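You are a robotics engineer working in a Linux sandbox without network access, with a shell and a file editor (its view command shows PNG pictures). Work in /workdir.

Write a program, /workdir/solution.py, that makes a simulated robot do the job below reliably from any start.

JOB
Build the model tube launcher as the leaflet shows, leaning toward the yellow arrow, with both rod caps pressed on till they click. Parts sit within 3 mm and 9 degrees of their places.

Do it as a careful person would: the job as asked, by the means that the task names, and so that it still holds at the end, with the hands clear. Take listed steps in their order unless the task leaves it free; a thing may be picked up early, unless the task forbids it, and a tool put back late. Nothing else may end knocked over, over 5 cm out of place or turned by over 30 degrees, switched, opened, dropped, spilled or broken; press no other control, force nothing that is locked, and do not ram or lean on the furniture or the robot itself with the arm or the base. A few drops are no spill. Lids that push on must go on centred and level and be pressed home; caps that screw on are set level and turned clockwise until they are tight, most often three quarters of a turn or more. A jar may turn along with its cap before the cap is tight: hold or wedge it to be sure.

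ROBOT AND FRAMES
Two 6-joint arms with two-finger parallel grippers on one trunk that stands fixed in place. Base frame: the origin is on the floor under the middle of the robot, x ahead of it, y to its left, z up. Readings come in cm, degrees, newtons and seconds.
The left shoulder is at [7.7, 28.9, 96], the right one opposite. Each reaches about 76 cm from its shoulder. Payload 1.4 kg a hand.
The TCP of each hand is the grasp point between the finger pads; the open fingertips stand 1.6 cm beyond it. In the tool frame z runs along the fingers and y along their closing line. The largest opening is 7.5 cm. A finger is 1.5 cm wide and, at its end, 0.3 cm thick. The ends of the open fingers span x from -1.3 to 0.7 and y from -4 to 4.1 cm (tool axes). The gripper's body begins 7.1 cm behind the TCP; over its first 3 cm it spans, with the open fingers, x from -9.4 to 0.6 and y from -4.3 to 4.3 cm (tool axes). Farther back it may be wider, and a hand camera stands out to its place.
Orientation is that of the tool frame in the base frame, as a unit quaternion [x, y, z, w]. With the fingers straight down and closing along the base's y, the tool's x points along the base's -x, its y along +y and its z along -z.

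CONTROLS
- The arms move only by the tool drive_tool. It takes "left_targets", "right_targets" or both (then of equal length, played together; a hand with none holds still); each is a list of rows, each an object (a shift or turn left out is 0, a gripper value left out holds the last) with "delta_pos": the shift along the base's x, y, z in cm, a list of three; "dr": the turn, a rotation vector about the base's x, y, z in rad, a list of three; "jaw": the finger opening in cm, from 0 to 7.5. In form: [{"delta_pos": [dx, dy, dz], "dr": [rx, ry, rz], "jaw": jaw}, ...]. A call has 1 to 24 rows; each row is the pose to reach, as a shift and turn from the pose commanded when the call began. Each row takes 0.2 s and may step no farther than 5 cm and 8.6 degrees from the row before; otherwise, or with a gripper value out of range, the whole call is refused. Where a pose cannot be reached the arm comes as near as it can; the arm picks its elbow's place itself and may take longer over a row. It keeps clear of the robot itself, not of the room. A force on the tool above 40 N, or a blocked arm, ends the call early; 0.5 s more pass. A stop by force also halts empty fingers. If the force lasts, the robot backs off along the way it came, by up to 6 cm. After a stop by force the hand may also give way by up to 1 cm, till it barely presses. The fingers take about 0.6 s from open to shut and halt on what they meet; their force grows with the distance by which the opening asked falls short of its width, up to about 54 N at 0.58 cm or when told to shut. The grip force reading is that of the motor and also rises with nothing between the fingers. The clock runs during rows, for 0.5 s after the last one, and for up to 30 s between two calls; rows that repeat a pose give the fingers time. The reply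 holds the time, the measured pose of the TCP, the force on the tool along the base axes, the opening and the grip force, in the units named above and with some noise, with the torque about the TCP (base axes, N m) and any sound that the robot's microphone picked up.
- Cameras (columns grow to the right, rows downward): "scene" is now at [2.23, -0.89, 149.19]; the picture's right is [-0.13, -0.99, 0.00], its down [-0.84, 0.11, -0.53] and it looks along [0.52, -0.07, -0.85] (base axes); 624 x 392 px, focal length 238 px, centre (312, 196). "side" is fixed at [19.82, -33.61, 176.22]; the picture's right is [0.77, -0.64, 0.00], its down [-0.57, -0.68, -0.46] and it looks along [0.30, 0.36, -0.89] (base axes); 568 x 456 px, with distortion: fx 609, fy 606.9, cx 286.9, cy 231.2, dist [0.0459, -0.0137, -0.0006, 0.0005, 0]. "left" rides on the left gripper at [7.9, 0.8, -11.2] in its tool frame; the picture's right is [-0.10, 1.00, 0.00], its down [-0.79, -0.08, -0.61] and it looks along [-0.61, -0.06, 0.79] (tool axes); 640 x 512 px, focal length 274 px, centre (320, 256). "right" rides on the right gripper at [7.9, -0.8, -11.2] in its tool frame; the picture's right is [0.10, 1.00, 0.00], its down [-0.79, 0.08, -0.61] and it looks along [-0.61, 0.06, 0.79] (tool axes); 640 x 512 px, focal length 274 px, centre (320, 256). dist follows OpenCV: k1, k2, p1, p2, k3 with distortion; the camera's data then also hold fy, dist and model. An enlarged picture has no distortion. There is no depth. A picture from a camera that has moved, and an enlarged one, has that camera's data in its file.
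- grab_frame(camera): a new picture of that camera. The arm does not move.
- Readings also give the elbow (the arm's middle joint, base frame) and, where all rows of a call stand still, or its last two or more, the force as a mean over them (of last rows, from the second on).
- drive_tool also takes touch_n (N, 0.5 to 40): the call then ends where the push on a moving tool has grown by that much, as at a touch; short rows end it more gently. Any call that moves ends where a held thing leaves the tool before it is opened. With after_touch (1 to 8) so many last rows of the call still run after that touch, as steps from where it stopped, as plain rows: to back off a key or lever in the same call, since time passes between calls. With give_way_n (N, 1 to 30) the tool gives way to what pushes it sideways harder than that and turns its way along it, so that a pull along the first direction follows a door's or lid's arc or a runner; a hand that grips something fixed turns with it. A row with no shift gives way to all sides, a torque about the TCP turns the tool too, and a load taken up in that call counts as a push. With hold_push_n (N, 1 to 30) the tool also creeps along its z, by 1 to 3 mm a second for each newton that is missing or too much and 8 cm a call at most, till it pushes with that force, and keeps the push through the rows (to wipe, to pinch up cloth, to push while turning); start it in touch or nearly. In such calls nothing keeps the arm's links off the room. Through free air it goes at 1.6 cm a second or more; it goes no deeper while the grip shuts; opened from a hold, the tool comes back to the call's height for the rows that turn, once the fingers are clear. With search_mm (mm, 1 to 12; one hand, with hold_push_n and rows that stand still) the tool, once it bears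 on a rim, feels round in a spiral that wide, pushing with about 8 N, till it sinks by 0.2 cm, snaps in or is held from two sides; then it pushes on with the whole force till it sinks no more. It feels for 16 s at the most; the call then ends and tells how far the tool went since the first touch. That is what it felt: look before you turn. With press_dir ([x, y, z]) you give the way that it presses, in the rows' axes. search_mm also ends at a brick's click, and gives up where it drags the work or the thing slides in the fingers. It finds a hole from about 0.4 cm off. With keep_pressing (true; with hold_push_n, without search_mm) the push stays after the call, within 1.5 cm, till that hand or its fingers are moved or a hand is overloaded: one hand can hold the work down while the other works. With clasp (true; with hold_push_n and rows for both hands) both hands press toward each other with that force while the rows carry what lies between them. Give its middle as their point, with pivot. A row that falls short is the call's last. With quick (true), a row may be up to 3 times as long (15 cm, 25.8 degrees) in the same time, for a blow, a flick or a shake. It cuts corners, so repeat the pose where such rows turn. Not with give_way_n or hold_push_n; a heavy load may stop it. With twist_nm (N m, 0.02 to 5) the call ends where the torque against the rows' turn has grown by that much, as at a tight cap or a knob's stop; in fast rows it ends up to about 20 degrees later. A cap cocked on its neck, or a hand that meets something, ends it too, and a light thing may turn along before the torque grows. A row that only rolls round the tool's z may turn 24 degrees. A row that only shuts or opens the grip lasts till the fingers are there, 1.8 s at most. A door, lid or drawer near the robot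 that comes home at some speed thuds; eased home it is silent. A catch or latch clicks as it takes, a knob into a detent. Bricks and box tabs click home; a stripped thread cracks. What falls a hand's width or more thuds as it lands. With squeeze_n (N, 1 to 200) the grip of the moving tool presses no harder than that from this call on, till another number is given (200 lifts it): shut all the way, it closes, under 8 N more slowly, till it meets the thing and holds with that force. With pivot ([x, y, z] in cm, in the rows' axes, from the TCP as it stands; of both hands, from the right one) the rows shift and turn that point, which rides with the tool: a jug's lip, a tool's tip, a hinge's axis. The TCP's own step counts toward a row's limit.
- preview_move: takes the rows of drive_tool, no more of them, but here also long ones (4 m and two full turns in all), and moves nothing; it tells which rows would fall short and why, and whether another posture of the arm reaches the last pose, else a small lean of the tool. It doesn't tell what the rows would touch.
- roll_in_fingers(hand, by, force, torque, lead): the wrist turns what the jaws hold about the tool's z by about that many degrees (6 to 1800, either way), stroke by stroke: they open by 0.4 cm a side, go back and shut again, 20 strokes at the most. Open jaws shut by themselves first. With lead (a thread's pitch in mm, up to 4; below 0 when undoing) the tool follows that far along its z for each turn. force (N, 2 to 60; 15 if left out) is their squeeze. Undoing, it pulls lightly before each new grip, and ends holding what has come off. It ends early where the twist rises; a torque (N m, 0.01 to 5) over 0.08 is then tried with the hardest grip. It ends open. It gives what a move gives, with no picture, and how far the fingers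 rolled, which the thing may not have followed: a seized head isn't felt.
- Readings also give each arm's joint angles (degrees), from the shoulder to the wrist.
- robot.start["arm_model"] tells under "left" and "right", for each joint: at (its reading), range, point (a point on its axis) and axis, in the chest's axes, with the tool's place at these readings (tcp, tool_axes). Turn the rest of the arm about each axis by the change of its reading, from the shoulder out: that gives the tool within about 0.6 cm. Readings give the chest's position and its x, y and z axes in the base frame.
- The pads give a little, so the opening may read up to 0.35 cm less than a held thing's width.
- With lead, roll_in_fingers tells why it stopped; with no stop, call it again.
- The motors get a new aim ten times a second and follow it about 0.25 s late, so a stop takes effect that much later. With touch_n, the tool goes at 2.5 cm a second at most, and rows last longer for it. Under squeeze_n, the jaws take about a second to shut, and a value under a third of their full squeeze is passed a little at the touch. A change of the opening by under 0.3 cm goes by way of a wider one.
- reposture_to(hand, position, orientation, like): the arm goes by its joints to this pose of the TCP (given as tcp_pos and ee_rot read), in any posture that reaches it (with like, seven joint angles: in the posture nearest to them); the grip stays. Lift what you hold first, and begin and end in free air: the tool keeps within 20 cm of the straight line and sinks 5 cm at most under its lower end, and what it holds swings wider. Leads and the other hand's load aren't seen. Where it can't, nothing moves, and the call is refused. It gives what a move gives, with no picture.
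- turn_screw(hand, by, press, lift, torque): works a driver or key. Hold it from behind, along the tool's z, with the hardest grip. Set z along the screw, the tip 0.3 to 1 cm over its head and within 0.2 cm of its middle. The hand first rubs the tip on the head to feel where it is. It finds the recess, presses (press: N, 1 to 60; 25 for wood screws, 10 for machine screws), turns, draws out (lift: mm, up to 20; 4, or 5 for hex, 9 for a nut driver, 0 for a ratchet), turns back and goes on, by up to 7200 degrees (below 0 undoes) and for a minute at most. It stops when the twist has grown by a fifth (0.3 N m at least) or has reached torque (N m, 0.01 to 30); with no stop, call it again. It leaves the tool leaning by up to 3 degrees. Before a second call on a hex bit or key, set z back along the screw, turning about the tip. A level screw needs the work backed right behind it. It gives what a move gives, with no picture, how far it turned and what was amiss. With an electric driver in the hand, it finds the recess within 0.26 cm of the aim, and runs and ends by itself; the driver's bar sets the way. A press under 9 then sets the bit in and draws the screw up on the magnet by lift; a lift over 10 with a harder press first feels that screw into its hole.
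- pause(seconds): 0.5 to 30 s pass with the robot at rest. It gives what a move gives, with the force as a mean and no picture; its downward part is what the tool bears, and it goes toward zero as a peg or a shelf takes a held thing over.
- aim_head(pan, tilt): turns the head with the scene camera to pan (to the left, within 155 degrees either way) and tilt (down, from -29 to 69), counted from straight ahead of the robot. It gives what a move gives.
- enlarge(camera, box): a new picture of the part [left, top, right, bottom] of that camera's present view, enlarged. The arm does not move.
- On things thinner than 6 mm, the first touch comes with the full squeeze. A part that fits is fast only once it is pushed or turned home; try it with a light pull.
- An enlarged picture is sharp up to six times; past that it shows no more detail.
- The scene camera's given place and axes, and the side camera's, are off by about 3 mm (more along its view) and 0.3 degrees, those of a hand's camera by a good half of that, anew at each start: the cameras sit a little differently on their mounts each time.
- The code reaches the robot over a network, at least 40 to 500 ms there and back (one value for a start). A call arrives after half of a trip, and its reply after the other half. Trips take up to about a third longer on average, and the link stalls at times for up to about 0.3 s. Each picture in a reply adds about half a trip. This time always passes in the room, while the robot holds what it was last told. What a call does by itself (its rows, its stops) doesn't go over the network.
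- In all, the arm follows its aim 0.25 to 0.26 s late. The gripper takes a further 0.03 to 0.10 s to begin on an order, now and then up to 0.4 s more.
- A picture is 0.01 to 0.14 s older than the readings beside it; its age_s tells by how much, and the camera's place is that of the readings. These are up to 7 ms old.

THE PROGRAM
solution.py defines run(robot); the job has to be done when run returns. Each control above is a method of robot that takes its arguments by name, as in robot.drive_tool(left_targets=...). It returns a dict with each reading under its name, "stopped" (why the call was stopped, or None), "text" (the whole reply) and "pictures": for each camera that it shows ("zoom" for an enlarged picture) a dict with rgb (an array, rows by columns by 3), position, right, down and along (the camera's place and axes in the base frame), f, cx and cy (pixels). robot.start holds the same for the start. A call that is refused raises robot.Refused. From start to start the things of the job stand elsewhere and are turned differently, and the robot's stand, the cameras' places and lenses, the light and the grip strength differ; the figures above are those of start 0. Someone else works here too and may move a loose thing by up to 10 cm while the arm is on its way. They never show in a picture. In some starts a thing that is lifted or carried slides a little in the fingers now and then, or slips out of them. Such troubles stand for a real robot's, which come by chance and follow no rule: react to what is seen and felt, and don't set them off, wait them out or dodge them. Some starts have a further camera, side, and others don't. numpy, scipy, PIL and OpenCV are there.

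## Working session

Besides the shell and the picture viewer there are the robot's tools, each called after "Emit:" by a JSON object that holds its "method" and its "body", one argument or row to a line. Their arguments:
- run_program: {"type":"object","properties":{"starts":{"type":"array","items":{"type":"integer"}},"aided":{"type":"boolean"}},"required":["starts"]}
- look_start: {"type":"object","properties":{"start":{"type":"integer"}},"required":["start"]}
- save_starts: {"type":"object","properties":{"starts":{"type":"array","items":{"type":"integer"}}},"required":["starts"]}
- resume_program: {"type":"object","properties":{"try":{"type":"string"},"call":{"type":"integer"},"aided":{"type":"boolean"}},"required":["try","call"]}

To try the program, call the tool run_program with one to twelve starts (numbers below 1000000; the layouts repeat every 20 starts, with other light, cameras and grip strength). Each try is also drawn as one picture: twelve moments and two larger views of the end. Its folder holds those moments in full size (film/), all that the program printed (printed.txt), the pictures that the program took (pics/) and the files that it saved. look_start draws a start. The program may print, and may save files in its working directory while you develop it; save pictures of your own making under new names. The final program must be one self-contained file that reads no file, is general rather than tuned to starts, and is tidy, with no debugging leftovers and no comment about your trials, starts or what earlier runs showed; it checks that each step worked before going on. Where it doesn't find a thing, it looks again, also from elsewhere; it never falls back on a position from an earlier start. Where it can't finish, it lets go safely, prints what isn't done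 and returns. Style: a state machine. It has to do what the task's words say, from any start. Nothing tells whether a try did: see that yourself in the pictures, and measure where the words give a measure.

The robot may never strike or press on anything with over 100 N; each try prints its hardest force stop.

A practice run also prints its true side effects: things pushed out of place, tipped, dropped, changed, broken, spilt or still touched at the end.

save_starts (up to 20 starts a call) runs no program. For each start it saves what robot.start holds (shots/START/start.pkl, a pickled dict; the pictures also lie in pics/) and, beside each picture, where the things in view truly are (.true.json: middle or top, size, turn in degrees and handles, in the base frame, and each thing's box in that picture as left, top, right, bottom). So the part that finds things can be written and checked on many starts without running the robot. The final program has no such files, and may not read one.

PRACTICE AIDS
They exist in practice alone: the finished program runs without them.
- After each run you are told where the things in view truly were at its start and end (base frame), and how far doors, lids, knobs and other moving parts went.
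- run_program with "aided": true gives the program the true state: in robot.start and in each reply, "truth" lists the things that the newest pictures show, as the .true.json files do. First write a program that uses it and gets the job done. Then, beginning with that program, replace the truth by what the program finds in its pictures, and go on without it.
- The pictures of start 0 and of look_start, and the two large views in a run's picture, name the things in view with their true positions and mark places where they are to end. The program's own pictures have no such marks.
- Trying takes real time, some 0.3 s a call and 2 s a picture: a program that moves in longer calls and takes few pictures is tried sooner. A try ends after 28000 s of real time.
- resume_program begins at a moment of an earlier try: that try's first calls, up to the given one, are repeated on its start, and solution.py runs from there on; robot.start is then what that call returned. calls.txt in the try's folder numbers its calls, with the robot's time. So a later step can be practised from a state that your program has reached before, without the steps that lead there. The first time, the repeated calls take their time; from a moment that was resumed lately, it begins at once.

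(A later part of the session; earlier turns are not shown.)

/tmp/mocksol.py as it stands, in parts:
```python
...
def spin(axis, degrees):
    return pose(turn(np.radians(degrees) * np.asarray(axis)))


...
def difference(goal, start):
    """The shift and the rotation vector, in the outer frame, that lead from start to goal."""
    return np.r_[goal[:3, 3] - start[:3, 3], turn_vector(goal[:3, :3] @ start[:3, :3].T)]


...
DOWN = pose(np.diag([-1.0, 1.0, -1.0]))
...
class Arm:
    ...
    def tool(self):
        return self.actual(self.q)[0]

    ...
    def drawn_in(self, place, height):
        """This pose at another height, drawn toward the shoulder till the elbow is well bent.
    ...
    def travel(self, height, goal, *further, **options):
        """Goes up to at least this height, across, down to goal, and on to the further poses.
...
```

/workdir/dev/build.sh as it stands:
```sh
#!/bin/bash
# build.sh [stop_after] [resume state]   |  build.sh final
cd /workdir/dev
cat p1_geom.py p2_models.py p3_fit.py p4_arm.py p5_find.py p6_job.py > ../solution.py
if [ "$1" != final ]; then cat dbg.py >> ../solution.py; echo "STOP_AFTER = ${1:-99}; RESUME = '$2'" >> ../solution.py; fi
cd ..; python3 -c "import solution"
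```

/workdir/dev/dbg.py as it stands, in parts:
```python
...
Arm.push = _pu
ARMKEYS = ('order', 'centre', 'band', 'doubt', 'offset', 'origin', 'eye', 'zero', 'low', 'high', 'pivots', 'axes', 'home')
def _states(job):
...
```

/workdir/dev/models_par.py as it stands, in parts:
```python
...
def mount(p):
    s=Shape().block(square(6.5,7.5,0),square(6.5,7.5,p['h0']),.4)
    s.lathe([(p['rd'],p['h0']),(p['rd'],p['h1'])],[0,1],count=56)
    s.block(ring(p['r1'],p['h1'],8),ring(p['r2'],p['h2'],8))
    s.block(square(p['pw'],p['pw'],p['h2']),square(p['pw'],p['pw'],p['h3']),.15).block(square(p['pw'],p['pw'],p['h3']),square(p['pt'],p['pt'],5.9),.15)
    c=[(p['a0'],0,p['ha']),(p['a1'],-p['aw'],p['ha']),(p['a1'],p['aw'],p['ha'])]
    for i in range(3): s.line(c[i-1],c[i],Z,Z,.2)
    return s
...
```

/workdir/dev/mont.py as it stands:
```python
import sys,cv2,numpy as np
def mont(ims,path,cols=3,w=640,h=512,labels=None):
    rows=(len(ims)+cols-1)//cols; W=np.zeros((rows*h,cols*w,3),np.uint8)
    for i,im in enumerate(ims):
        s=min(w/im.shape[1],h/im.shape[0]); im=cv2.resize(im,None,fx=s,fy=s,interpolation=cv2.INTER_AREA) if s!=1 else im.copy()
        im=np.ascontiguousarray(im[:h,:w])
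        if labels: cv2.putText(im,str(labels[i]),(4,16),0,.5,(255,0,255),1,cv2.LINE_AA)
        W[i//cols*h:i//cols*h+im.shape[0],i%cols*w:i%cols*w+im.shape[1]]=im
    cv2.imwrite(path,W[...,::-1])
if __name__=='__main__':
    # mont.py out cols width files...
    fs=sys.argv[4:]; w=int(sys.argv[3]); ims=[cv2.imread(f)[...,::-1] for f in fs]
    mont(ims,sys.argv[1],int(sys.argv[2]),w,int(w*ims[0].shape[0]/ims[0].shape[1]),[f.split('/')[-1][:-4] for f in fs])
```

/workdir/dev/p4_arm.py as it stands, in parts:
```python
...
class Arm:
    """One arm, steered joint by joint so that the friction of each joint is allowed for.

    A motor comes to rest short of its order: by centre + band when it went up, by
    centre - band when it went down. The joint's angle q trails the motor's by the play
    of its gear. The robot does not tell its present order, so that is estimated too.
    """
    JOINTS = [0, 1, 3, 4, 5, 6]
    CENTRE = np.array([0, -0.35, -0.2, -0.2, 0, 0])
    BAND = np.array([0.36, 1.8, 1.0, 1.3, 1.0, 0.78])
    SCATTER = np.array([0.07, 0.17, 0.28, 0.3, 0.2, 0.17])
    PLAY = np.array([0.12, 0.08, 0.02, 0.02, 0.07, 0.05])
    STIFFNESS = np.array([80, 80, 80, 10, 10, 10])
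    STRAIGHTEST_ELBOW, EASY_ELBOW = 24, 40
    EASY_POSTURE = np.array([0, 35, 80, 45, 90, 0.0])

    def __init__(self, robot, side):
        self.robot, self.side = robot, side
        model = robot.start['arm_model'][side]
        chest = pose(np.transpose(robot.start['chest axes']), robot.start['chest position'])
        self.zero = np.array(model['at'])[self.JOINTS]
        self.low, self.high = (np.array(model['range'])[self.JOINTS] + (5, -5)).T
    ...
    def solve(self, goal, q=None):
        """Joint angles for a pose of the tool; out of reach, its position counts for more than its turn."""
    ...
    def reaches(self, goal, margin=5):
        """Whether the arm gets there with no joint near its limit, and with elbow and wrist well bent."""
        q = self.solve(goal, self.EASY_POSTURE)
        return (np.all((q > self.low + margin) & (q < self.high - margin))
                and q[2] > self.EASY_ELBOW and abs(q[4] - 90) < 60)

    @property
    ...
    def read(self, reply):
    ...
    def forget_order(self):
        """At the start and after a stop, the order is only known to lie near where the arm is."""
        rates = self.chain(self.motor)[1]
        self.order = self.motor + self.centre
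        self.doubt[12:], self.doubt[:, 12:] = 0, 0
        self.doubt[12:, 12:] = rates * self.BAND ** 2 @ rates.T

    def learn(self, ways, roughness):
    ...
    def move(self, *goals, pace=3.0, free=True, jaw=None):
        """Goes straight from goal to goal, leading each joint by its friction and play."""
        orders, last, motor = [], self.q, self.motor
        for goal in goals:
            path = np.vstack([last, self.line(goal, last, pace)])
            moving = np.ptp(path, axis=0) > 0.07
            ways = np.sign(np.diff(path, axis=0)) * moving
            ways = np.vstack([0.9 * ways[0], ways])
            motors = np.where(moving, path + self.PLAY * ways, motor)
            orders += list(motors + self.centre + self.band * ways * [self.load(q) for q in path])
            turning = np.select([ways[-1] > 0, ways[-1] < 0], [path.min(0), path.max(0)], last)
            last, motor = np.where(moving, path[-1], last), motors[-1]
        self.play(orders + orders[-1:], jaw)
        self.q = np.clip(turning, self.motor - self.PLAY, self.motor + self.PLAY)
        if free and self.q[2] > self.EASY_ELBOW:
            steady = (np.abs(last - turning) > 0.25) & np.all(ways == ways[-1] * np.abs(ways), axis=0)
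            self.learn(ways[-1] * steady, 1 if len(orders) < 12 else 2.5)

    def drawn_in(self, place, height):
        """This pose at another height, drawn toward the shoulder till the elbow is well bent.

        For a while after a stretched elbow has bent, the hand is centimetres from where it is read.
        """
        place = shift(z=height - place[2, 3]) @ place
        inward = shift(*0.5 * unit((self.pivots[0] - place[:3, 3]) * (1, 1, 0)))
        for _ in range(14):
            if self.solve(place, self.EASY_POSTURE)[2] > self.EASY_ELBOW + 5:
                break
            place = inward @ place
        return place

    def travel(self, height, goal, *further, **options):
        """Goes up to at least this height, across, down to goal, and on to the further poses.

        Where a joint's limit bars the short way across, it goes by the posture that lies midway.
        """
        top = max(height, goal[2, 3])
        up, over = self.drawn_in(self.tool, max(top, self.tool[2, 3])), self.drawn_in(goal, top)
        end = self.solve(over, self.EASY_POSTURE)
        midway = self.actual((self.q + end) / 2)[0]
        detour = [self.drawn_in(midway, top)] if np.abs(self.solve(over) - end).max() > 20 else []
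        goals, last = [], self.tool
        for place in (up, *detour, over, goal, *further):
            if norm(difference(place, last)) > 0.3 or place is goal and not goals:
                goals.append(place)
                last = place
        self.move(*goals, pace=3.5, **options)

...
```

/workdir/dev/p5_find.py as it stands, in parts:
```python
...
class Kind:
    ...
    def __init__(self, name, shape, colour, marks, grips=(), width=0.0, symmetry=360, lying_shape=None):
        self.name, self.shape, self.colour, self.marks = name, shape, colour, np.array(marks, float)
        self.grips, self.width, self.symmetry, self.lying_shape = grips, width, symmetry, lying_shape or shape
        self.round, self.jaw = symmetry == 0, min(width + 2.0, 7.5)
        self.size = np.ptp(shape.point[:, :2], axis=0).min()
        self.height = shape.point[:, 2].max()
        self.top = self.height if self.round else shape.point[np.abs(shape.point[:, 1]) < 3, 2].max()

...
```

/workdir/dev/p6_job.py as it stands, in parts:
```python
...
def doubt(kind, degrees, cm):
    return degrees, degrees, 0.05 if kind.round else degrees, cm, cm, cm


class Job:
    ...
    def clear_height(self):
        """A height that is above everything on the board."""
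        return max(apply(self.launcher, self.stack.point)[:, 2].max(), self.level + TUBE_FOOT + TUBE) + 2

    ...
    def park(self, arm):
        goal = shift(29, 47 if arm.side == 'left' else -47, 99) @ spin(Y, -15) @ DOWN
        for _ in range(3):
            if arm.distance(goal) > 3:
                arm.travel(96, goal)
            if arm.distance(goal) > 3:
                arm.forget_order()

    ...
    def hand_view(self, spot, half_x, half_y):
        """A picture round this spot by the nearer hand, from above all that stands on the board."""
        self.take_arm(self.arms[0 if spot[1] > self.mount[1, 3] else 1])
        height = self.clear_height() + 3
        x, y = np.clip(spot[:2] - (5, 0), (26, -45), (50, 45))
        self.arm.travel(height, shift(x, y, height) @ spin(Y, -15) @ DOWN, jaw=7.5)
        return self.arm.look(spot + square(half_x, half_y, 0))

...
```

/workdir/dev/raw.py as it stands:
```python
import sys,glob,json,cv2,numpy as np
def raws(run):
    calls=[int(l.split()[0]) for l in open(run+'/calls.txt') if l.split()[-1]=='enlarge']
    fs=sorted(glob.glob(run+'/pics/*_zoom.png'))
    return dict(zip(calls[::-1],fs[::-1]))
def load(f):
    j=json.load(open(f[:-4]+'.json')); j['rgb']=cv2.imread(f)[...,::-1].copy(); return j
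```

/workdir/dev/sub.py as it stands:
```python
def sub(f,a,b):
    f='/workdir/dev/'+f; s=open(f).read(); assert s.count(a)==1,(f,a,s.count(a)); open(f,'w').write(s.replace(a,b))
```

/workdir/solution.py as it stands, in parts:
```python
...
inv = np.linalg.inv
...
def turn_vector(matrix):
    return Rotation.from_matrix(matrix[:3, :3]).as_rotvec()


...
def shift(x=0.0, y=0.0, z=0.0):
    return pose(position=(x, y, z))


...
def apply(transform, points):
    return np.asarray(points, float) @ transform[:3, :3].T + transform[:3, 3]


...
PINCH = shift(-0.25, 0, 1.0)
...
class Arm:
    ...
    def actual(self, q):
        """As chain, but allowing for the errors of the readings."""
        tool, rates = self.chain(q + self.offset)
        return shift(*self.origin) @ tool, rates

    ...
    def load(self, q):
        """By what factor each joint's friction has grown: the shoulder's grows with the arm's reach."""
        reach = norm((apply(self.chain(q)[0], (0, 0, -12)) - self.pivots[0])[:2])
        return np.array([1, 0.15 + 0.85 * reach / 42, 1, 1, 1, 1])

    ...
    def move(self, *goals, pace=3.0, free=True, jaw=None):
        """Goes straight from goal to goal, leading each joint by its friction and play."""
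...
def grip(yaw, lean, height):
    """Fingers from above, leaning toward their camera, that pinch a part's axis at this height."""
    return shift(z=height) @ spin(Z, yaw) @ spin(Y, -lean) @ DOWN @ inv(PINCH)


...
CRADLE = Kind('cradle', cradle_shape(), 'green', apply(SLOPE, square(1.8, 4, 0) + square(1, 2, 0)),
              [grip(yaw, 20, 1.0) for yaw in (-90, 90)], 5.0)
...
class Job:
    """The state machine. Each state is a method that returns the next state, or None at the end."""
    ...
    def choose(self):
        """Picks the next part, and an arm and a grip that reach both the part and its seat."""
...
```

```bash
cd /workdir/dev; cat > exp_tip.py <<'E'

import pickle
np.set_printoptions(precision=2, suppress=True, linewidth=170)
def run(robot):
    run='/workdir/runs/034_start55'
    S=pickle.load(open(run+'/state018.pkl','rb')); L={l['call']:l for l in pickle.load(open(run+'/log.pkl','rb'))}
    F={f['call']:f for f in pickle.load(open(run+'/fits.pkl','rb'))}
    class R:
        start=S['start']; Refused=robot.Refused
        def drive_tool(s,**k):
            r=robot.drive_tool(**k); s.r=r; return r
    rb=R(); j=Job(rb); j.mount,j.launcher,j.rack=S['mount'],S['launcher'],S['rack']
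    for a,d in zip(j.arms,S['arms']): vars(a).update(d)
    kinds = {k.name: k for k in globals().copy().values() if isinstance(k, Kind)}
    j.loose = {kinds[k]: v for k, v in S['loose'].items()}
    j.take_arm=lambda a: setattr(j,'arm',a)
    j.choose(); a=j.arm; a.order=L[20]['order']; a.q=L[20]['q']; a.motor=L[20]['motor']; a.centre,a.band=L[20]['fr'].T
    j.part=F[21]['camera']@F[21]['seen']; print('lean', np.degrees(turn_vector(j.grip@inv(j.hold))))
    above = CRADLE.top - (j.grip @ PINCH)[2, 3] + 2.8
    over=lambda h: j.part@shift(z=h)@j.grip
    play=a.play
    def split(orders,jaw=None):
        for o in orders: print(o, apply(inv(j.part)@a.actual(o)[0],(-.25,0,1.6)))
        for b in CUTS(orders):
            play(b); r=rb.r
            t=[t for t in r.get('truth',[]) if 'cradle' in t['name']]
            tips=apply(inv(j.part)@a.tool,[(-.25,3.6,1.6),(-.25,-3.6,1.6)])
            print(len(b),r['clock'],a.motor,tips.ravel(),t and (t[0]['centre'],t[0].get('turn')), r['left_ft_force'])
            robot.grab_frame(camera='left')
    a.play=split
    a.move(over(above-1.2),over(1.0),pace=1.5)
def CUTS(o): return [o[:3], o[3:6], o[6:8], o[8:10], o[10:12], o[12:]]
E
./build.sh final; cat exp_tip.py >> ../solution.py
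```

```text
(no output)
```

Emit:
{"method": "resume_program", "body": {
  "try": "034_start55",
  "call": 21,
  "aided": true
}}

```text
start 55: the program ran to its end; ended at 78 s after 12 calls; force stops 0; side effects: none; picture: runs/035_start55/film.png
truly, at the start (base frame, cm): launcher cradle middle [59.6, 22.0, 78.4], turned -90.0 degrees; breech plate middle [51.9, 22.0, 75.5], turned -90.0 degrees; spacer middle [44.0, -10.0, 76.1], turned -90.0 degrees; spacer middle [44.0, -15.5, 76.1], turned -90.0 degrees; guide plate middle [43.1, 22.0, 75.3], turned -90.0 degrees; red launch tube middle [58.0, -12.0, 80.3], turned -90.0 degrees; blue launch tube middle [58.0, -21.6, 80.3], turned -90.0 degrees; red launch tube middle [58.0, -16.8, 80.3], turned -90.0 degrees; blue launch tube middle [52.0, -16.8, 80.3], turned -90.0 degrees; red launch tube middle [52.0, -12.0, 80.3], turned -90.0 degrees; blue launch tube middle [52.0, -21.6, 80.3], turned -90.0 degrees; rod cap middle [44.0, -21.0, 75.6], turned -90.0 degrees; rod cap middle [44.0, -26.5, 75.6], turned -90.0 degrees; launcher mount middle [48.5, 3.0, 77.7], turned -90.0 degrees; launcher board middle [51.5, 3.0, 75.5], turned -90.0 degrees; teal t-shirt middle [44.8, -40.5, 76.2], its own corners (two of the hem, then the upper outer ends) [[49.9, -38.2, 74.3], [44.4, -41.1, 74.2], [41.6, -34.3, 74.1], [49.2, -52.0, 74.1]], the middle of its top edge [40.3, -44.0, 74.2], 22% lying open
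truly, at the end (base frame, cm): launcher cradle middle [59.6, 22.0, 78.4], turned -90.0 degrees; breech plate middle [51.9, 22.0, 75.5], turned -90.0 degrees; spacer middle [44.0, -10.0, 76.1], turned -90.0 degrees; spacer middle [44.0, -15.5, 76.1], turned -90.0 degrees; guide plate middle [43.1, 22.0, 75.3], turned -90.0 degrees; red launch tube middle [58.0, -12.0, 80.3], turned -90.0 degrees; blue launch tube middle [58.0, -21.6, 80.3], turned -90.0 degrees; red launch tube middle [58.0, -16.8, 80.3], turned -90.0 degrees; blue launch tube middle [52.0, -16.8, 80.3], turned -90.0 degrees; red launch tube middle [52.0, -12.0, 80.3], turned -90.0 degrees; blue launch tube middle [52.0, -21.6, 80.3], turned -90.0 degrees; rod cap middle [44.0, -21.0, 75.6], turned -90.0 degrees; rod cap middle [44.0, -26.5, 75.6], turned -90.0 degrees; launcher mount middle [48.5, 3.0, 77.7], turned -90.0 degrees; model tube launcher leaflet middle [76.7, 4.6, 87.3], turned -89.0 degrees; launcher board middle [51.5, 3.0, 75.5], turned -90.0 degrees
lean [ 0.02 -9.   -0.  ]
[  6.77  68.74  34.32  70.38  72.14 -82.89] [-1.15 -0.04  5.31]
[  6.87  70.33  32.62  70.88  72.29 -83.11] [-1.07 -0.1   4.65]
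[  6.93  71.69  30.95  71.33  72.33 -83.24] [-0.92 -0.16  4.18]
[  6.97  72.95  29.33  71.8   72.37 -83.35] [-0.79 -0.2   3.79]
[  7.01  73.98  27.94  72.25  72.39 -83.43] [-0.7  -0.24  3.48]
[  7.03  74.67  26.98  72.57  72.41 -83.48] [-0.64 -0.26  3.29]
[  7.04  74.92  26.63  72.69  72.42 -83.5 ] [-0.62 -0.27  3.23]
[  6.68  70.53  28.57  70.18  71.41 -82.72] [ 0.85 -0.41  6.67]
[  6.68  70.04  31.14  67.85  71.41 -82.72] [ 0.95 -0.42  6.  ]
[  6.68  70.02  32.92  66.09  71.41 -82.72] [ 0.97 -0.42  5.23]
[  6.68  74.73  34.11  64.8   71.41 -82.72] [-0.48 -0.27  0.17]
[  6.68  74.83  34.79  64.02  71.41 -82.72] [-0.5  -0.27 -0.22]
[  6.68  74.87  35.02  63.75  71.41 -82.72] [-0.51 -0.27 -0.36]
[  6.68  74.87  35.02  63.75  71.41 -82.72] [-0.51 -0.27 -0.36]
3 69.3 [  6.49  70.37  30.42  71.83  71.51 -82.32] [ 3.    0.1   6.3  -4.12  0.03  5.21] ([59.6, 22.0, 78.4], None) [-3.1, 0.5, -0.5]
3 71.1 [  6.68  72.8   26.7   73.19  71.77 -82.61] [ 3.29 -0.06  5.8  -3.82 -0.08  4.7 ] ([59.6, 22.0, 78.4], None) [1.8, 0.2, 1.7]
2 72.8 [  6.58  72.51  27.82  72.02  71.61 -82.58] [ 3.38 -0.08  5.47 -3.73 -0.09  4.35] ([59.6, 22.0, 78.4], None) [2.9, -0.9, 0.0]
2 74.4 [  6.49  69.77  33.79  66.99  71.58 -82.57] [ 3.8  -0.13  5.51 -3.28 -0.15  4.17] ([59.6, 22.0, 78.4], None) [1.6, -0.2, 0.3]
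2 76.2 [  6.49  72.76  35.9   64.82  71.59 -82.59] [ 2.94 -0.05  1.7  -4.19 -0.06  0.7 ] ([59.6, 22.0, 78.4], None) [-2.3, 0.0, 0.5]
2 77.7 [  6.5   72.57  36.32  64.23  71.57 -82.56] [ 3.01 -0.06  1.56 -4.11 -0.07  0.54] ([59.6, 22.0, 78.4], None) [-0.8, 0.3, 1.3]
```

```bash
cd /workdir/dev; cat > t_way3.py <<'E'
from lib import *
run='/workdir/runs/034_start55'
S=pickle.load(open(run+'/state027.pkl','rb')); L={l['call']:l for l in pickle.load(open(run+'/log.pkl','rb'))}
class R: start=S['start']; Refused=Exception
j=Job(R); j.mount,j.launcher,j.rack=S['mount'],S['launcher'],S['rack']
for a,d in zip(j.arms,S['arms']): vars(a).update(d)
j.take_arm=lambda a: setattr(j,'arm',a)
for a in j.arms:
    def play(orders,jaw=None,a=a):
        o=np.array(orders); a.motor=a.q=o[-1]-a.centre; a.order=o[-1]; print('  ',a.side,len(o),o[-1],'min elbow',o[:,2].min().round())
    a.play=play; a.look=lambda *k: None; a.learn=lambda *k: None
    j.park(a)
print(j.arms[1].low,j.arms[1].high)
for x,y in ((-6, 0), (6, 0), (-6, 18), (6, 18), (-6, -18), (6, -18), (-16, 10), (-16, -10),(15,0),(15,25),(15,-25),(-20,40),(-20,-40),(-20,0)):
    print(x,y)
    try: j.hand_view(j.mount[:3,3]+(x,y,0),10,14)
    except Trouble as t: print(t)
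E
python3 t_way3.py
```

```text
   left 26 [-35.58   2.92  97.17  69.05  80.49 -34.2 ] min elbow 74.0
   right 21 [-36.17   0.15  99.39  66.84  80.5  -41.11] min elbow 86.0
[-143.  -83.   24.  -83.    7. -113.] [168. 113. 170.  83. 173. 113.]
-6 0
   right 26 [ 47.08  42.92  62.36  66.23 102.19  40.91] min elbow 62.0
6 0
the right arm has no straight way to its goal
-6 18
   left 17 [ 15.77  14.05 105.17  47.95  95.08  16.42] min elbow 98.0
6 18
   left 14 [10.83 40.73 66.77 62.49 91.96 10.91] min elbow 67.0
-6 -18
   right 18 [ 25.52  13.49 103.47  47.34  95.7   18.87] min elbow 59.0
6 -18
   right 14 [18.99 42.32 63.58 61.85 94.14 12.5 ] min elbow 64.0
-16 10
   left 21 [ 37.1    0.15 119.8   51.56 100.05  37.3 ] min elbow 64.0
-16 -10
   right 19 [ 47.78   7.45 110.82  52.02 102.32  41.61] min elbow 60.0
15 0
   right 31 [37.13 65.52 23.77 70.45 98.1  29.47] min elbow 23.0
15 25
   left 17 [ 2.02 39.5  68.8  61.41 89.7   2.39] min elbow 69.0
15 -25
   right 23 [10.34 38.28 70.22 58.63 91.97  4.11] min elbow 25.0
-20 40
   left 22 [-31.95  -7.72 127.5   51.12  81.29 -30.62] min elbow 66.0
-20 -40
   right 24 [-18.68 -17.16 134.55  49.32  84.55 -23.98] min elbow 67.0
-20 0
   right 24 [ 59.55  26.3   88.02  59.54 104.18  53.49] min elbow 88.0
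```

```bash
cd /workdir/dev; cat > t_elb.py <<'E'
import pickle, glob, os, numpy as np, collections
for d in sorted(glob.glob('../runs/02[589]*')+glob.glob('../runs/034*')):
    L=pickle.load(open(d+'/log.pkl','rb')); m=collections.defaultdict(lambda:999)
    for e in L:
        s=e['state'].split(); k=e['side'][0]+':'+s[0][:3]+' '+(s[-1][:3] if len(s)>1 else '')
        m[k]=min(m[k],e['motor'][2])
    print(d[8:],' '.join('%s %d;'%(k,v) for k,v in m.items() if v<50 and 'cra' not in k and k[2:5] in('app','ins','squ','rev','cal')))
E
python3 t_elb.py; cat t_choose.py
```

```text
025_start38 
025_start40 
025_start41 l:app pla 49;
025_start42 
025_start43 r:app tub 48;
025_start44 
025_start45 
025_start46 l:app pla 48;
025_start47 
025_start48 
028_start40 
028_start41 l:app pla 48;
028_start42 
028_start43 
029_start49 
029_start50 
029_start51 r:app tub 47;
029_start52 
029_start53 l:app pla 30;
029_start54 l:app pla 49;
034_start49 
034_start51 
034_start53 l:app pla 47;
034_start55 
034_start56 
from mock import *
import time
np.set_printoptions(precision=1)
for n in (0,5):
  for h in (0,180):
    r,j=start(n)
    for k in (BREECH_PLATE,GUIDE_PLATE): j.loose[k]=[j.loose[k][0]@spin(Z,h)]
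    while j.todo:
        t=time.time(); j.choose(); tool=j.part@j.grip
        print(j.step.kind.name[:3],j.arm.side[0],j.part[:2,3],'z',tool[:3,2],'x%.0f'%heading(tool),'turn%.0f'%heading(inv(j.part)@j.launcher@j.seat),j.crowding(tool,j.step.kind.jaw),'%.1fs'%(time.time()-t)) if n==0 and h==0 or len(j.built) in(0,1,4) else 0
        j.built.append(j.todo.pop(0)); j.stack=assembled(j.built)
```

```bash
cd /workdir/dev; mkdir -p old/v34; cp p?_*.py dbg.py old/v34/; python3 - <<'E'
from sub import sub
sub('p4_arm.py', "STRAIGHTEST_ELBOW, EASY_ELBOW = 24, 40", "STRAIGHTEST_ELBOW = 38")
sub('p4_arm.py', '''    of its gear. The robot does not tell its present order, so that is estimated too.
''', '''    of its gear. The robot does not tell its present order, so that is estimated too.
    The elbow is kept well bent: with a stretched arm the hand strays from where it is read.
''')
sub('p4_arm.py', '''        """Whether the arm gets there with no joint near its limit, and with elbow and wrist well bent."""
        q = self.solve(goal, self.EASY_POSTURE)
        return (np.all((q > self.low + margin) & (q < self.high - margin))
                and q[2] > self.EASY_ELBOW and abs(q[4] - 90) < 60)
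''', '''        """Whether the arm gets there with no joint near its limit, and with the wrist well bent."""
        q = self.solve(goal, self.EASY_POSTURE)
        return np.all((q > self.low + margin) & (q < self.high - margin)) and abs(q[4] - 90) < 60
''')
sub('p4_arm.py', "if free and self.q[2] > self.EASY_ELBOW:", "if free and self.q[2] > self.STRAIGHTEST_ELBOW + 2:")
sub('p4_arm.py', '''        """This pose at another height, drawn toward the shoulder till the elbow is well bent.

        For a while after a stretched elbow has bent, the hand is centimetres from where it is read.
        """
''', '''        """This pose at another height, drawn toward the shoulder till the elbow is well bent."""
''')
sub('p4_arm.py', "[2] > self.EASY_ELBOW + 5:", "[2] > self.STRAIGHTEST_ELBOW + 7:")
sub('p4_arm.py', '''        self.order = self.motor + self.centre
        self.doubt[12:], self.doubt[:, 12:] = 0, 0
        self.doubt[12:, 12:] = rates * self.BAND ** 2 @ rates.T
''', '''        self.order, self.unsure = self.motor + self.centre, True
        self.doubt[12:], self.doubt[:, 12:] = 0, 0
        self.doubt[12:, 12:] = rates * (1.5 * self.BAND) ** 2 @ rates.T

    def find_order(self):
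        """In free air, swings every joint a little one way and back: where they come to rest tells the order."""
        swing = np.where(self.q < (self.low + self.high) / 2, 3.0, -3.0)
        swing[1:3] = -5, 3
        self.unsure = False
        for q in (self.q + swing, self.q):
            self.move(self.actual(q)[0], pace=1.5)
''')
sub('p4_arm.py', '''        end = self.solve(over, self.EASY_POSTURE)
        midway''', '''        if self.unsure:
            self.move(up, free=False)
            self.find_order()
        end = self.solve(over, self.EASY_POSTURE)
        midway''')
sub('p5_find.py', "self.round, self.jaw = symmetry == 0, min(width + 2.0, 7.5)", "self.round, self.jaw = symmetry == 0, 7.5 if symmetry else width + 2.0")
E
grep -n "EASY_ELBOW" p*.py; cat mock.py; python3 t_way3.py
```

```text
import pickle,sys,os,types
import numpy as np
src=''.join(open('/workdir/dev/'+f+'.py').read() for f in('p1_geom','p2_models','p3_fit','p4_arm','p5_find','p6_job'))
open('/tmp/mocksol.py','w').write(src); sys.path.insert(0,'/tmp')
from mocksol import *
import mocksol as S
np.set_printoptions(precision=0,suppress=True,linewidth=170)
class R:
    class Refused(Exception): pass
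    def __init__(s,n):
        s.start=pickle.load(open(f'/workdir/shots/{n}/start.pkl','rb')); s.r=dict(s.start); s.A={h:Arm(s,h) for h in('left','right')}; s.calls=0; s.rows=0; s.looks=0
        s.cmd={h:s.A[h].tool for h in s.A}; s.lo={h:s.A[h].q.copy() for h in s.A}; s.hi={h:s.A[h].q.copy() for h in s.A}; s.width=0; s.trace=[]
    def drive_tool(s,**k):
        s.calls+=1
        for h,a in s.A.items():
            if h+'_targets' not in k: continue
            c0=s.cmd[h]; assert len(k[h+'_targets'])<=24
            for row in k[h+'_targets']:
                c=pose(turn(row['dr'])@c0[:3,:3],c0[:3,3]+row['delta_pos']); d=difference(c,s.cmd[h]); assert norm(d[:3])<5 and np.degrees(norm(d[3:]))<8.6
                s.cmd[h]=c; lo,hi=a.low.copy(),a.high.copy(); a.low=lo-5; a.high=hi+5; a.low[2]=2; o=a.solve(c); a.low,a.high=lo,hi; s.rows+=1
                if norm(difference(a.chain(o)[0],c))>.05: print('SHORT',h,o)
                B=a.BAND*a.load(a.q); a.q=np.clip(a.q,o-a.CENTRE-B,o-a.CENTRE+B); s.lo[h]=np.minimum(s.lo[h],a.q); s.hi[h]=np.maximum(s.hi[h],a.q)
                if 'jaw' in row: s.r[h+'_opening']=row['jaw'] or s.width
                s.trace.append((s.state,h,a.tool,s.r[h+'_opening']))
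            t=a.tool; s.r[h+'_tcp_pos']=t[:3,3].tolist(); s.r[h+'_ee_rot']=Rotation.from_matrix(t[:3,:3]).as_quat().tolist(); s.r[h+'_joint angles']=np.insert(a.q,2,0).tolist()
        s.r['stopped']=None; s.r['text']=''; s.r['heard']='snap' if s.state=='press' else ''; return dict(s.r)
def loc(picture,shape,places,*a,**k): return types.SimpleNamespace(place=places[0],seen=np.eye(4),share=1.,count=200,merit=200)
def look(self,*a,**k): self.robot.looks+=1
S.nose_slide=S.tail_swing=lambda *a: 0; S.shows=lambda *a: 1; S.locate=loc; Arm.look=look; Job.head_view=lambda *a: None
def start(n):
    r=R(n); j=Job(r); j.mount=shift(48.5,3,74.8); j.launcher=j.mount@shift(z=4.5); j.rack=shift(55,-16.8,74.8); at=lambda x,y,z=74.8: shift(x,y,z); r.state=''
    j.loose={CRADLE:[at(60.5,22)],BREECH_PLATE:[at(51.9,22)],GUIDE_PLATE:[at(43.1,22)],SPACERS:[at(44,-10),at(44,-15.5)],CAPS:[at(44,-21),at(44,-26.5)],
      RED_TUBE:[at(52,-12,75.1),at(58,-12,75.1),at(58,-16.8,75.1)],BLUE_TUBE:[at(52,-16.8,75.1),at(52,-21.6,75.1),at(58,-21.6,75.1)]}
    for a in j.arms: j.park(a)
    j.arm=j.arms[0]; return r,j
if __name__=='__main__':
  for n in map(int,sys.argv[1:]):
    r,j=start(n); st=j.choose; sq=0
    while st:
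        name=r.state=st.__name__
        if j.todo: r.width=j.step.kind.width
        if name=='close': print(j.step.kind.name,j.arm.side,j.part[:3,3],'q',j.arm.q,end=' ')
        if name=='release': print('seat q',j.arm.q,r.calls,r.looks,r.rows)
        if name=='report' and not sq: sq=1; st=j.square; continue
        st=st()
    print(r.calls,r.looks,r.rows,r.lo,r.hi)
    print([np.round(t[2][:3,3],1).tolist() for t in r.trace if t[0]=='square'][::3])
   left 5 [34.48 22.6  74.19 83.26 88.89 33.59] min elbow 74.0
   left 7 [30.99 16.02 78.23 78.92 92.99 29.76] min elbow 75.0
   left 7 [34.94 23.73 75.69 82.8  87.84 34.42] min elbow 74.0
   left 25 [-35.58   2.92  97.17  69.05  80.49 -34.2 ] min elbow 74.0
   right 4 [27.81  8.15 86.81 82.79 88.89 26.89] min elbow 86.0
   right 7 [24.34  1.94 90.79 78.49 92.98 23.03] min elbow 88.0
   right 7 [28.31  9.56 85.8  84.12 87.82 27.7 ] min elbow 86.0
   right 24 [-36.17   0.15  99.39  66.84  80.5  -41.11] min elbow 85.0
[-143.  -83.   24.  -83.    7. -113.] [168. 113. 170.  83. 173. 113.]
-6 0
   right 26 [ 47.08  42.92  62.36  66.23 102.19  40.91] min elbow 62.0
6 0
the right arm has no straight way to its goal
-6 18
   left 17 [ 15.77  14.05 105.17  47.95  95.08  16.42] min elbow 98.0
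6 18
   left 14 [10.83 40.73 66.77 62.49 91.96 10.91] min elbow 67.0
-6 -18
   right 18 [ 25.52  13.49 103.47  47.34  95.7   18.87] min elbow 59.0
6 -18
   right 14 [18.99 42.32 63.58 61.85 94.14 12.5 ] min elbow 64.0
-16 10
   left 21 [ 37.1    0.15 119.8   51.56 100.05  37.3 ] min elbow 64.0
-16 -10
   right 19 [ 47.78   7.45 110.82  52.02 102.32  41.61] min elbow 60.0
15 0
   right 31 [37.13 65.52 23.77 70.45 98.1  29.47] min elbow 23.0
15 25
   left 17 [ 2.02 39.5  68.8  61.41 89.7   2.39] min elbow 69.0
15 -25
   right 23 [10.34 38.28 70.22 58.63 91.97  4.11] min elbow 25.0
-20 40
   left 22 [-31.95  -7.72 127.5   51.12  81.29 -30.62] min elbow 66.0
-20 -40
   right 24 [-18.68 -17.16 134.55  49.32  84.55 -23.98] min elbow 67.0
-20 0
   right 24 [ 59.55  26.3   88.02  59.54 104.18  53.49] min elbow 88.0
```

```bash
cd /workdir/dev; sed -i 's/^j.take_arm=lambda/for a in j.arms: a.low[2]=38; a.unsure=False\nj.take_arm=lambda/' t_way3.py; cat >> t_way3.py <<'E'
a=j.arms[1]; j.park(a); j.hand_view(j.mount[:3,3]+(-6,0,0),10,14)
h=j.clear_height()+3; g=shift(j.mount[0,3]+1,j.mount[1,3],h)@spin(Y,-15)@DOWN
print(a.q, g[:3,3]); print(a.solve(g), a.solve(g,a.EASY_POSTURE), difference(g,a.actual(a.solve(g))[0]), a.drawn_in(g,h)[:3,3], a.drawn_in(a.tool,h)[:3,3],a.tool[:3,3])
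E
python3 t_way3.py | tail -32
```

```text
-6 0
   right 26 [ 47.08  42.92  62.36  66.23 102.19  40.91] min elbow 62.0
6 0
   right 15 [37.39 58.43 37.77 62.11 98.14 29.67] min elbow 37.0
-6 18
   left 17 [ 15.77  14.05 105.17  47.95  95.08  16.42] min elbow 98.0
6 18
   left 14 [10.83 40.73 66.77 62.49 91.96 10.91] min elbow 67.0
-6 -18
   right 23 [ 25.52  13.49 103.47  47.34  95.7   18.87] min elbow 39.0
6 -18
   right 14 [18.99 42.32 63.58 61.85 94.14 12.5 ] min elbow 64.0
-16 10
   left 21 [ 37.1    0.15 119.8   51.56 100.05  37.3 ] min elbow 64.0
-16 -10
   right 19 [ 47.78   7.45 110.82  52.02 102.32  41.61] min elbow 60.0
15 0
   right 26 [37.13 58.53 37.77 61.28 98.08 29.37] min elbow 37.0
15 25
   left 17 [ 2.02 39.5  68.8  61.41 89.7   2.39] min elbow 69.0
15 -25
   right 19 [10.34 38.28 70.22 58.63 91.97  4.11] min elbow 39.0
-20 40
   left 22 [-31.95  -7.72 127.5   51.12  81.29 -30.62] min elbow 66.0
-20 -40
   right 24 [-18.68 -17.16 134.55  49.32  84.55 -23.98] min elbow 67.0
-20 0
   right 24 [ 59.55  26.3   88.02  59.54 104.18  53.49] min elbow 88.0
   right 37 [-36.17   0.15  99.39  69.49  80.5  -41.11] min elbow 66.0
   right 26 [ 47.08  42.92  62.36  66.23 102.19  40.91] min elbow 62.0
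[ 46.97  43.19  62.6   66.42 102.14  40.87] [49.58  2.96 90.14]
[37.47 56.6  38.   63.64 99.24 30.5 ] [37.47 56.6  38.   63.64 99.24 30.5 ] [ 0.13  0.11  0.07 -0.11  0.14 -0.01] [44.79 -0.65 90.14] [37.37  2.8  90.14] [37.37  2.8  89.15]
```

```bash
cd /workdir/dev; python3 - <<'E'
from sub import sub
sub('p6_job.py', "        self.arm.travel(height, shift(x, y, height) @ spin(Y, -15) @ DOWN, jaw=7.5)\n", "        self.arm.travel(height, self.arm.drawn_in(shift(x, y) @ spin(Y, -15) @ DOWN, height), jaw=7.5)\n")
sub('dbg.py', "ARMKEYS = ('order', ", "ARMKEYS = ('unsure', 'order', ")
E
grep -n "def shift" -A3 p1_geom.py; python3 t_way3.py | grep -c "no straight"; python3 mock.py 0 | tail -16; ./build.sh 2
```

```text
38:def shift(x=0.0, y=0.0, z=0.0):
39-    return pose(position=(x, y, z))
40-
41-
0
cradle left [60. 22. 75.] q [  6.  68.  46.  57.  71. -83.] seat q [ 30.  54.  63.  52.  73. -58.] 20 6 171
breech plate left [52. 22. 75.] q [  9.  54.  75.  49.  75. -80.] seat q [ 37.  36.  96.  19.  92. -56.] 35 15 301
spacer right [ 44. -10.  75.] q [ 30.  36. 107.  14. 102.  28.] seat q [ 52.  46.  78.  19. 127.  39.] 50 23 451
spacer right [ 44. -16.  75.] q [ 23.  32. 115.  10.  99.  21.] seat q [ 42.  30. 108.   1. 121.  30.] 63 31 567
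guide plate left [43. 22. 75.] q [ 11.  37. 106.  34.  75. -78.] seat q [ 39.  30.  96.  25.  93. -55.] 77 38 716
rod cap right [ 44. -21.  75.] q [ 15.  30. 121.   5.  96.  13.] seat q [ 51.  46.  81.  32. 129.  39.] 94 45 870
rod cap right [ 44. -26.  75.] q [  6.  29. 123.   3.  92.   5.] seat q [ 44.  28. 109.   6. 115.  32.] 109 52 1002
red tube right [ 52. -12.  75.] q [ 24.  37.  90.  25. 102.  21.] seat q [ 52.  35.  89.  15. 130.  36.] 123 61 1132
blue tube right [ 52. -17.  75.] q [18. 34. 96. 22. 99. 16.] seat q [ 49.  30.  97.  10. 128.  34.] 138 70 1271
red tube right [ 58. -12.  75.] q [ 21.  50.  68.  34. 100.  18.] seat q [ 47.  26. 104.   6. 127.  31.] 153 79 1414
blue tube right [ 52. -22.  75.] q [ 12.  31. 100.  19.  96.  10.] seat q [ 55.  33.  95.  13. 132.  39.] 167 88 1557
red tube right [ 58. -17.  75.] q [16. 46. 75. 30. 98. 14.] seat q [ 52.  28. 103.   8. 130.  37.] 182 97 1702
blue tube right [ 58. -22.  75.] q [10. 43. 80. 27. 95.  9.] seat q [ 50.  24. 110.   3. 129.  34.] 197 106 1852
Done. The cradle is 0.0 degrees off the arrow.
210 110 1996 {'left': array([-37.,  -9.,  39.,  19.,  71., -83.]), 'right': array([-42., -18.,  45.,   1.,  81., -55.])} {'left': array([ 41.,  68., 111.,  81.,  94.,  33.]), 'right': array([ 61.,  50., 123.,  78., 136.,  46.])}
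[[29.0, -47.0, 99.0], [31.9, -37.1, 98.5], [34.7, -27.7, 97.9], [36.4, -21.9, 97.6], [38.7, -14.2, 97.2], [40.5, -7.9, 96.9], [41.8, -3.5, 96.6], [42.5, -1.0, 96.5], [42.6, -0.6, 96.5], [42.6, -0.6, 94.1], [43.2, -0.7, 93.1], [44.3, -0.7, 90.6], [45.2, -0.7, 88.8], [45.5, -0.7, 88.2], [45.8, -0.7, 87.5], [46.1, -0.7, 86.8], [46.1, -0.7, 86.8], [46.1, -0.7, 86.8], [45.1, -0.6, 88.9], [43.9, -0.6, 91.6], [42.9, -0.6, 93.6], [42.3, -0.6, 94.9], [42.2, -0.6, 95.1]]
```

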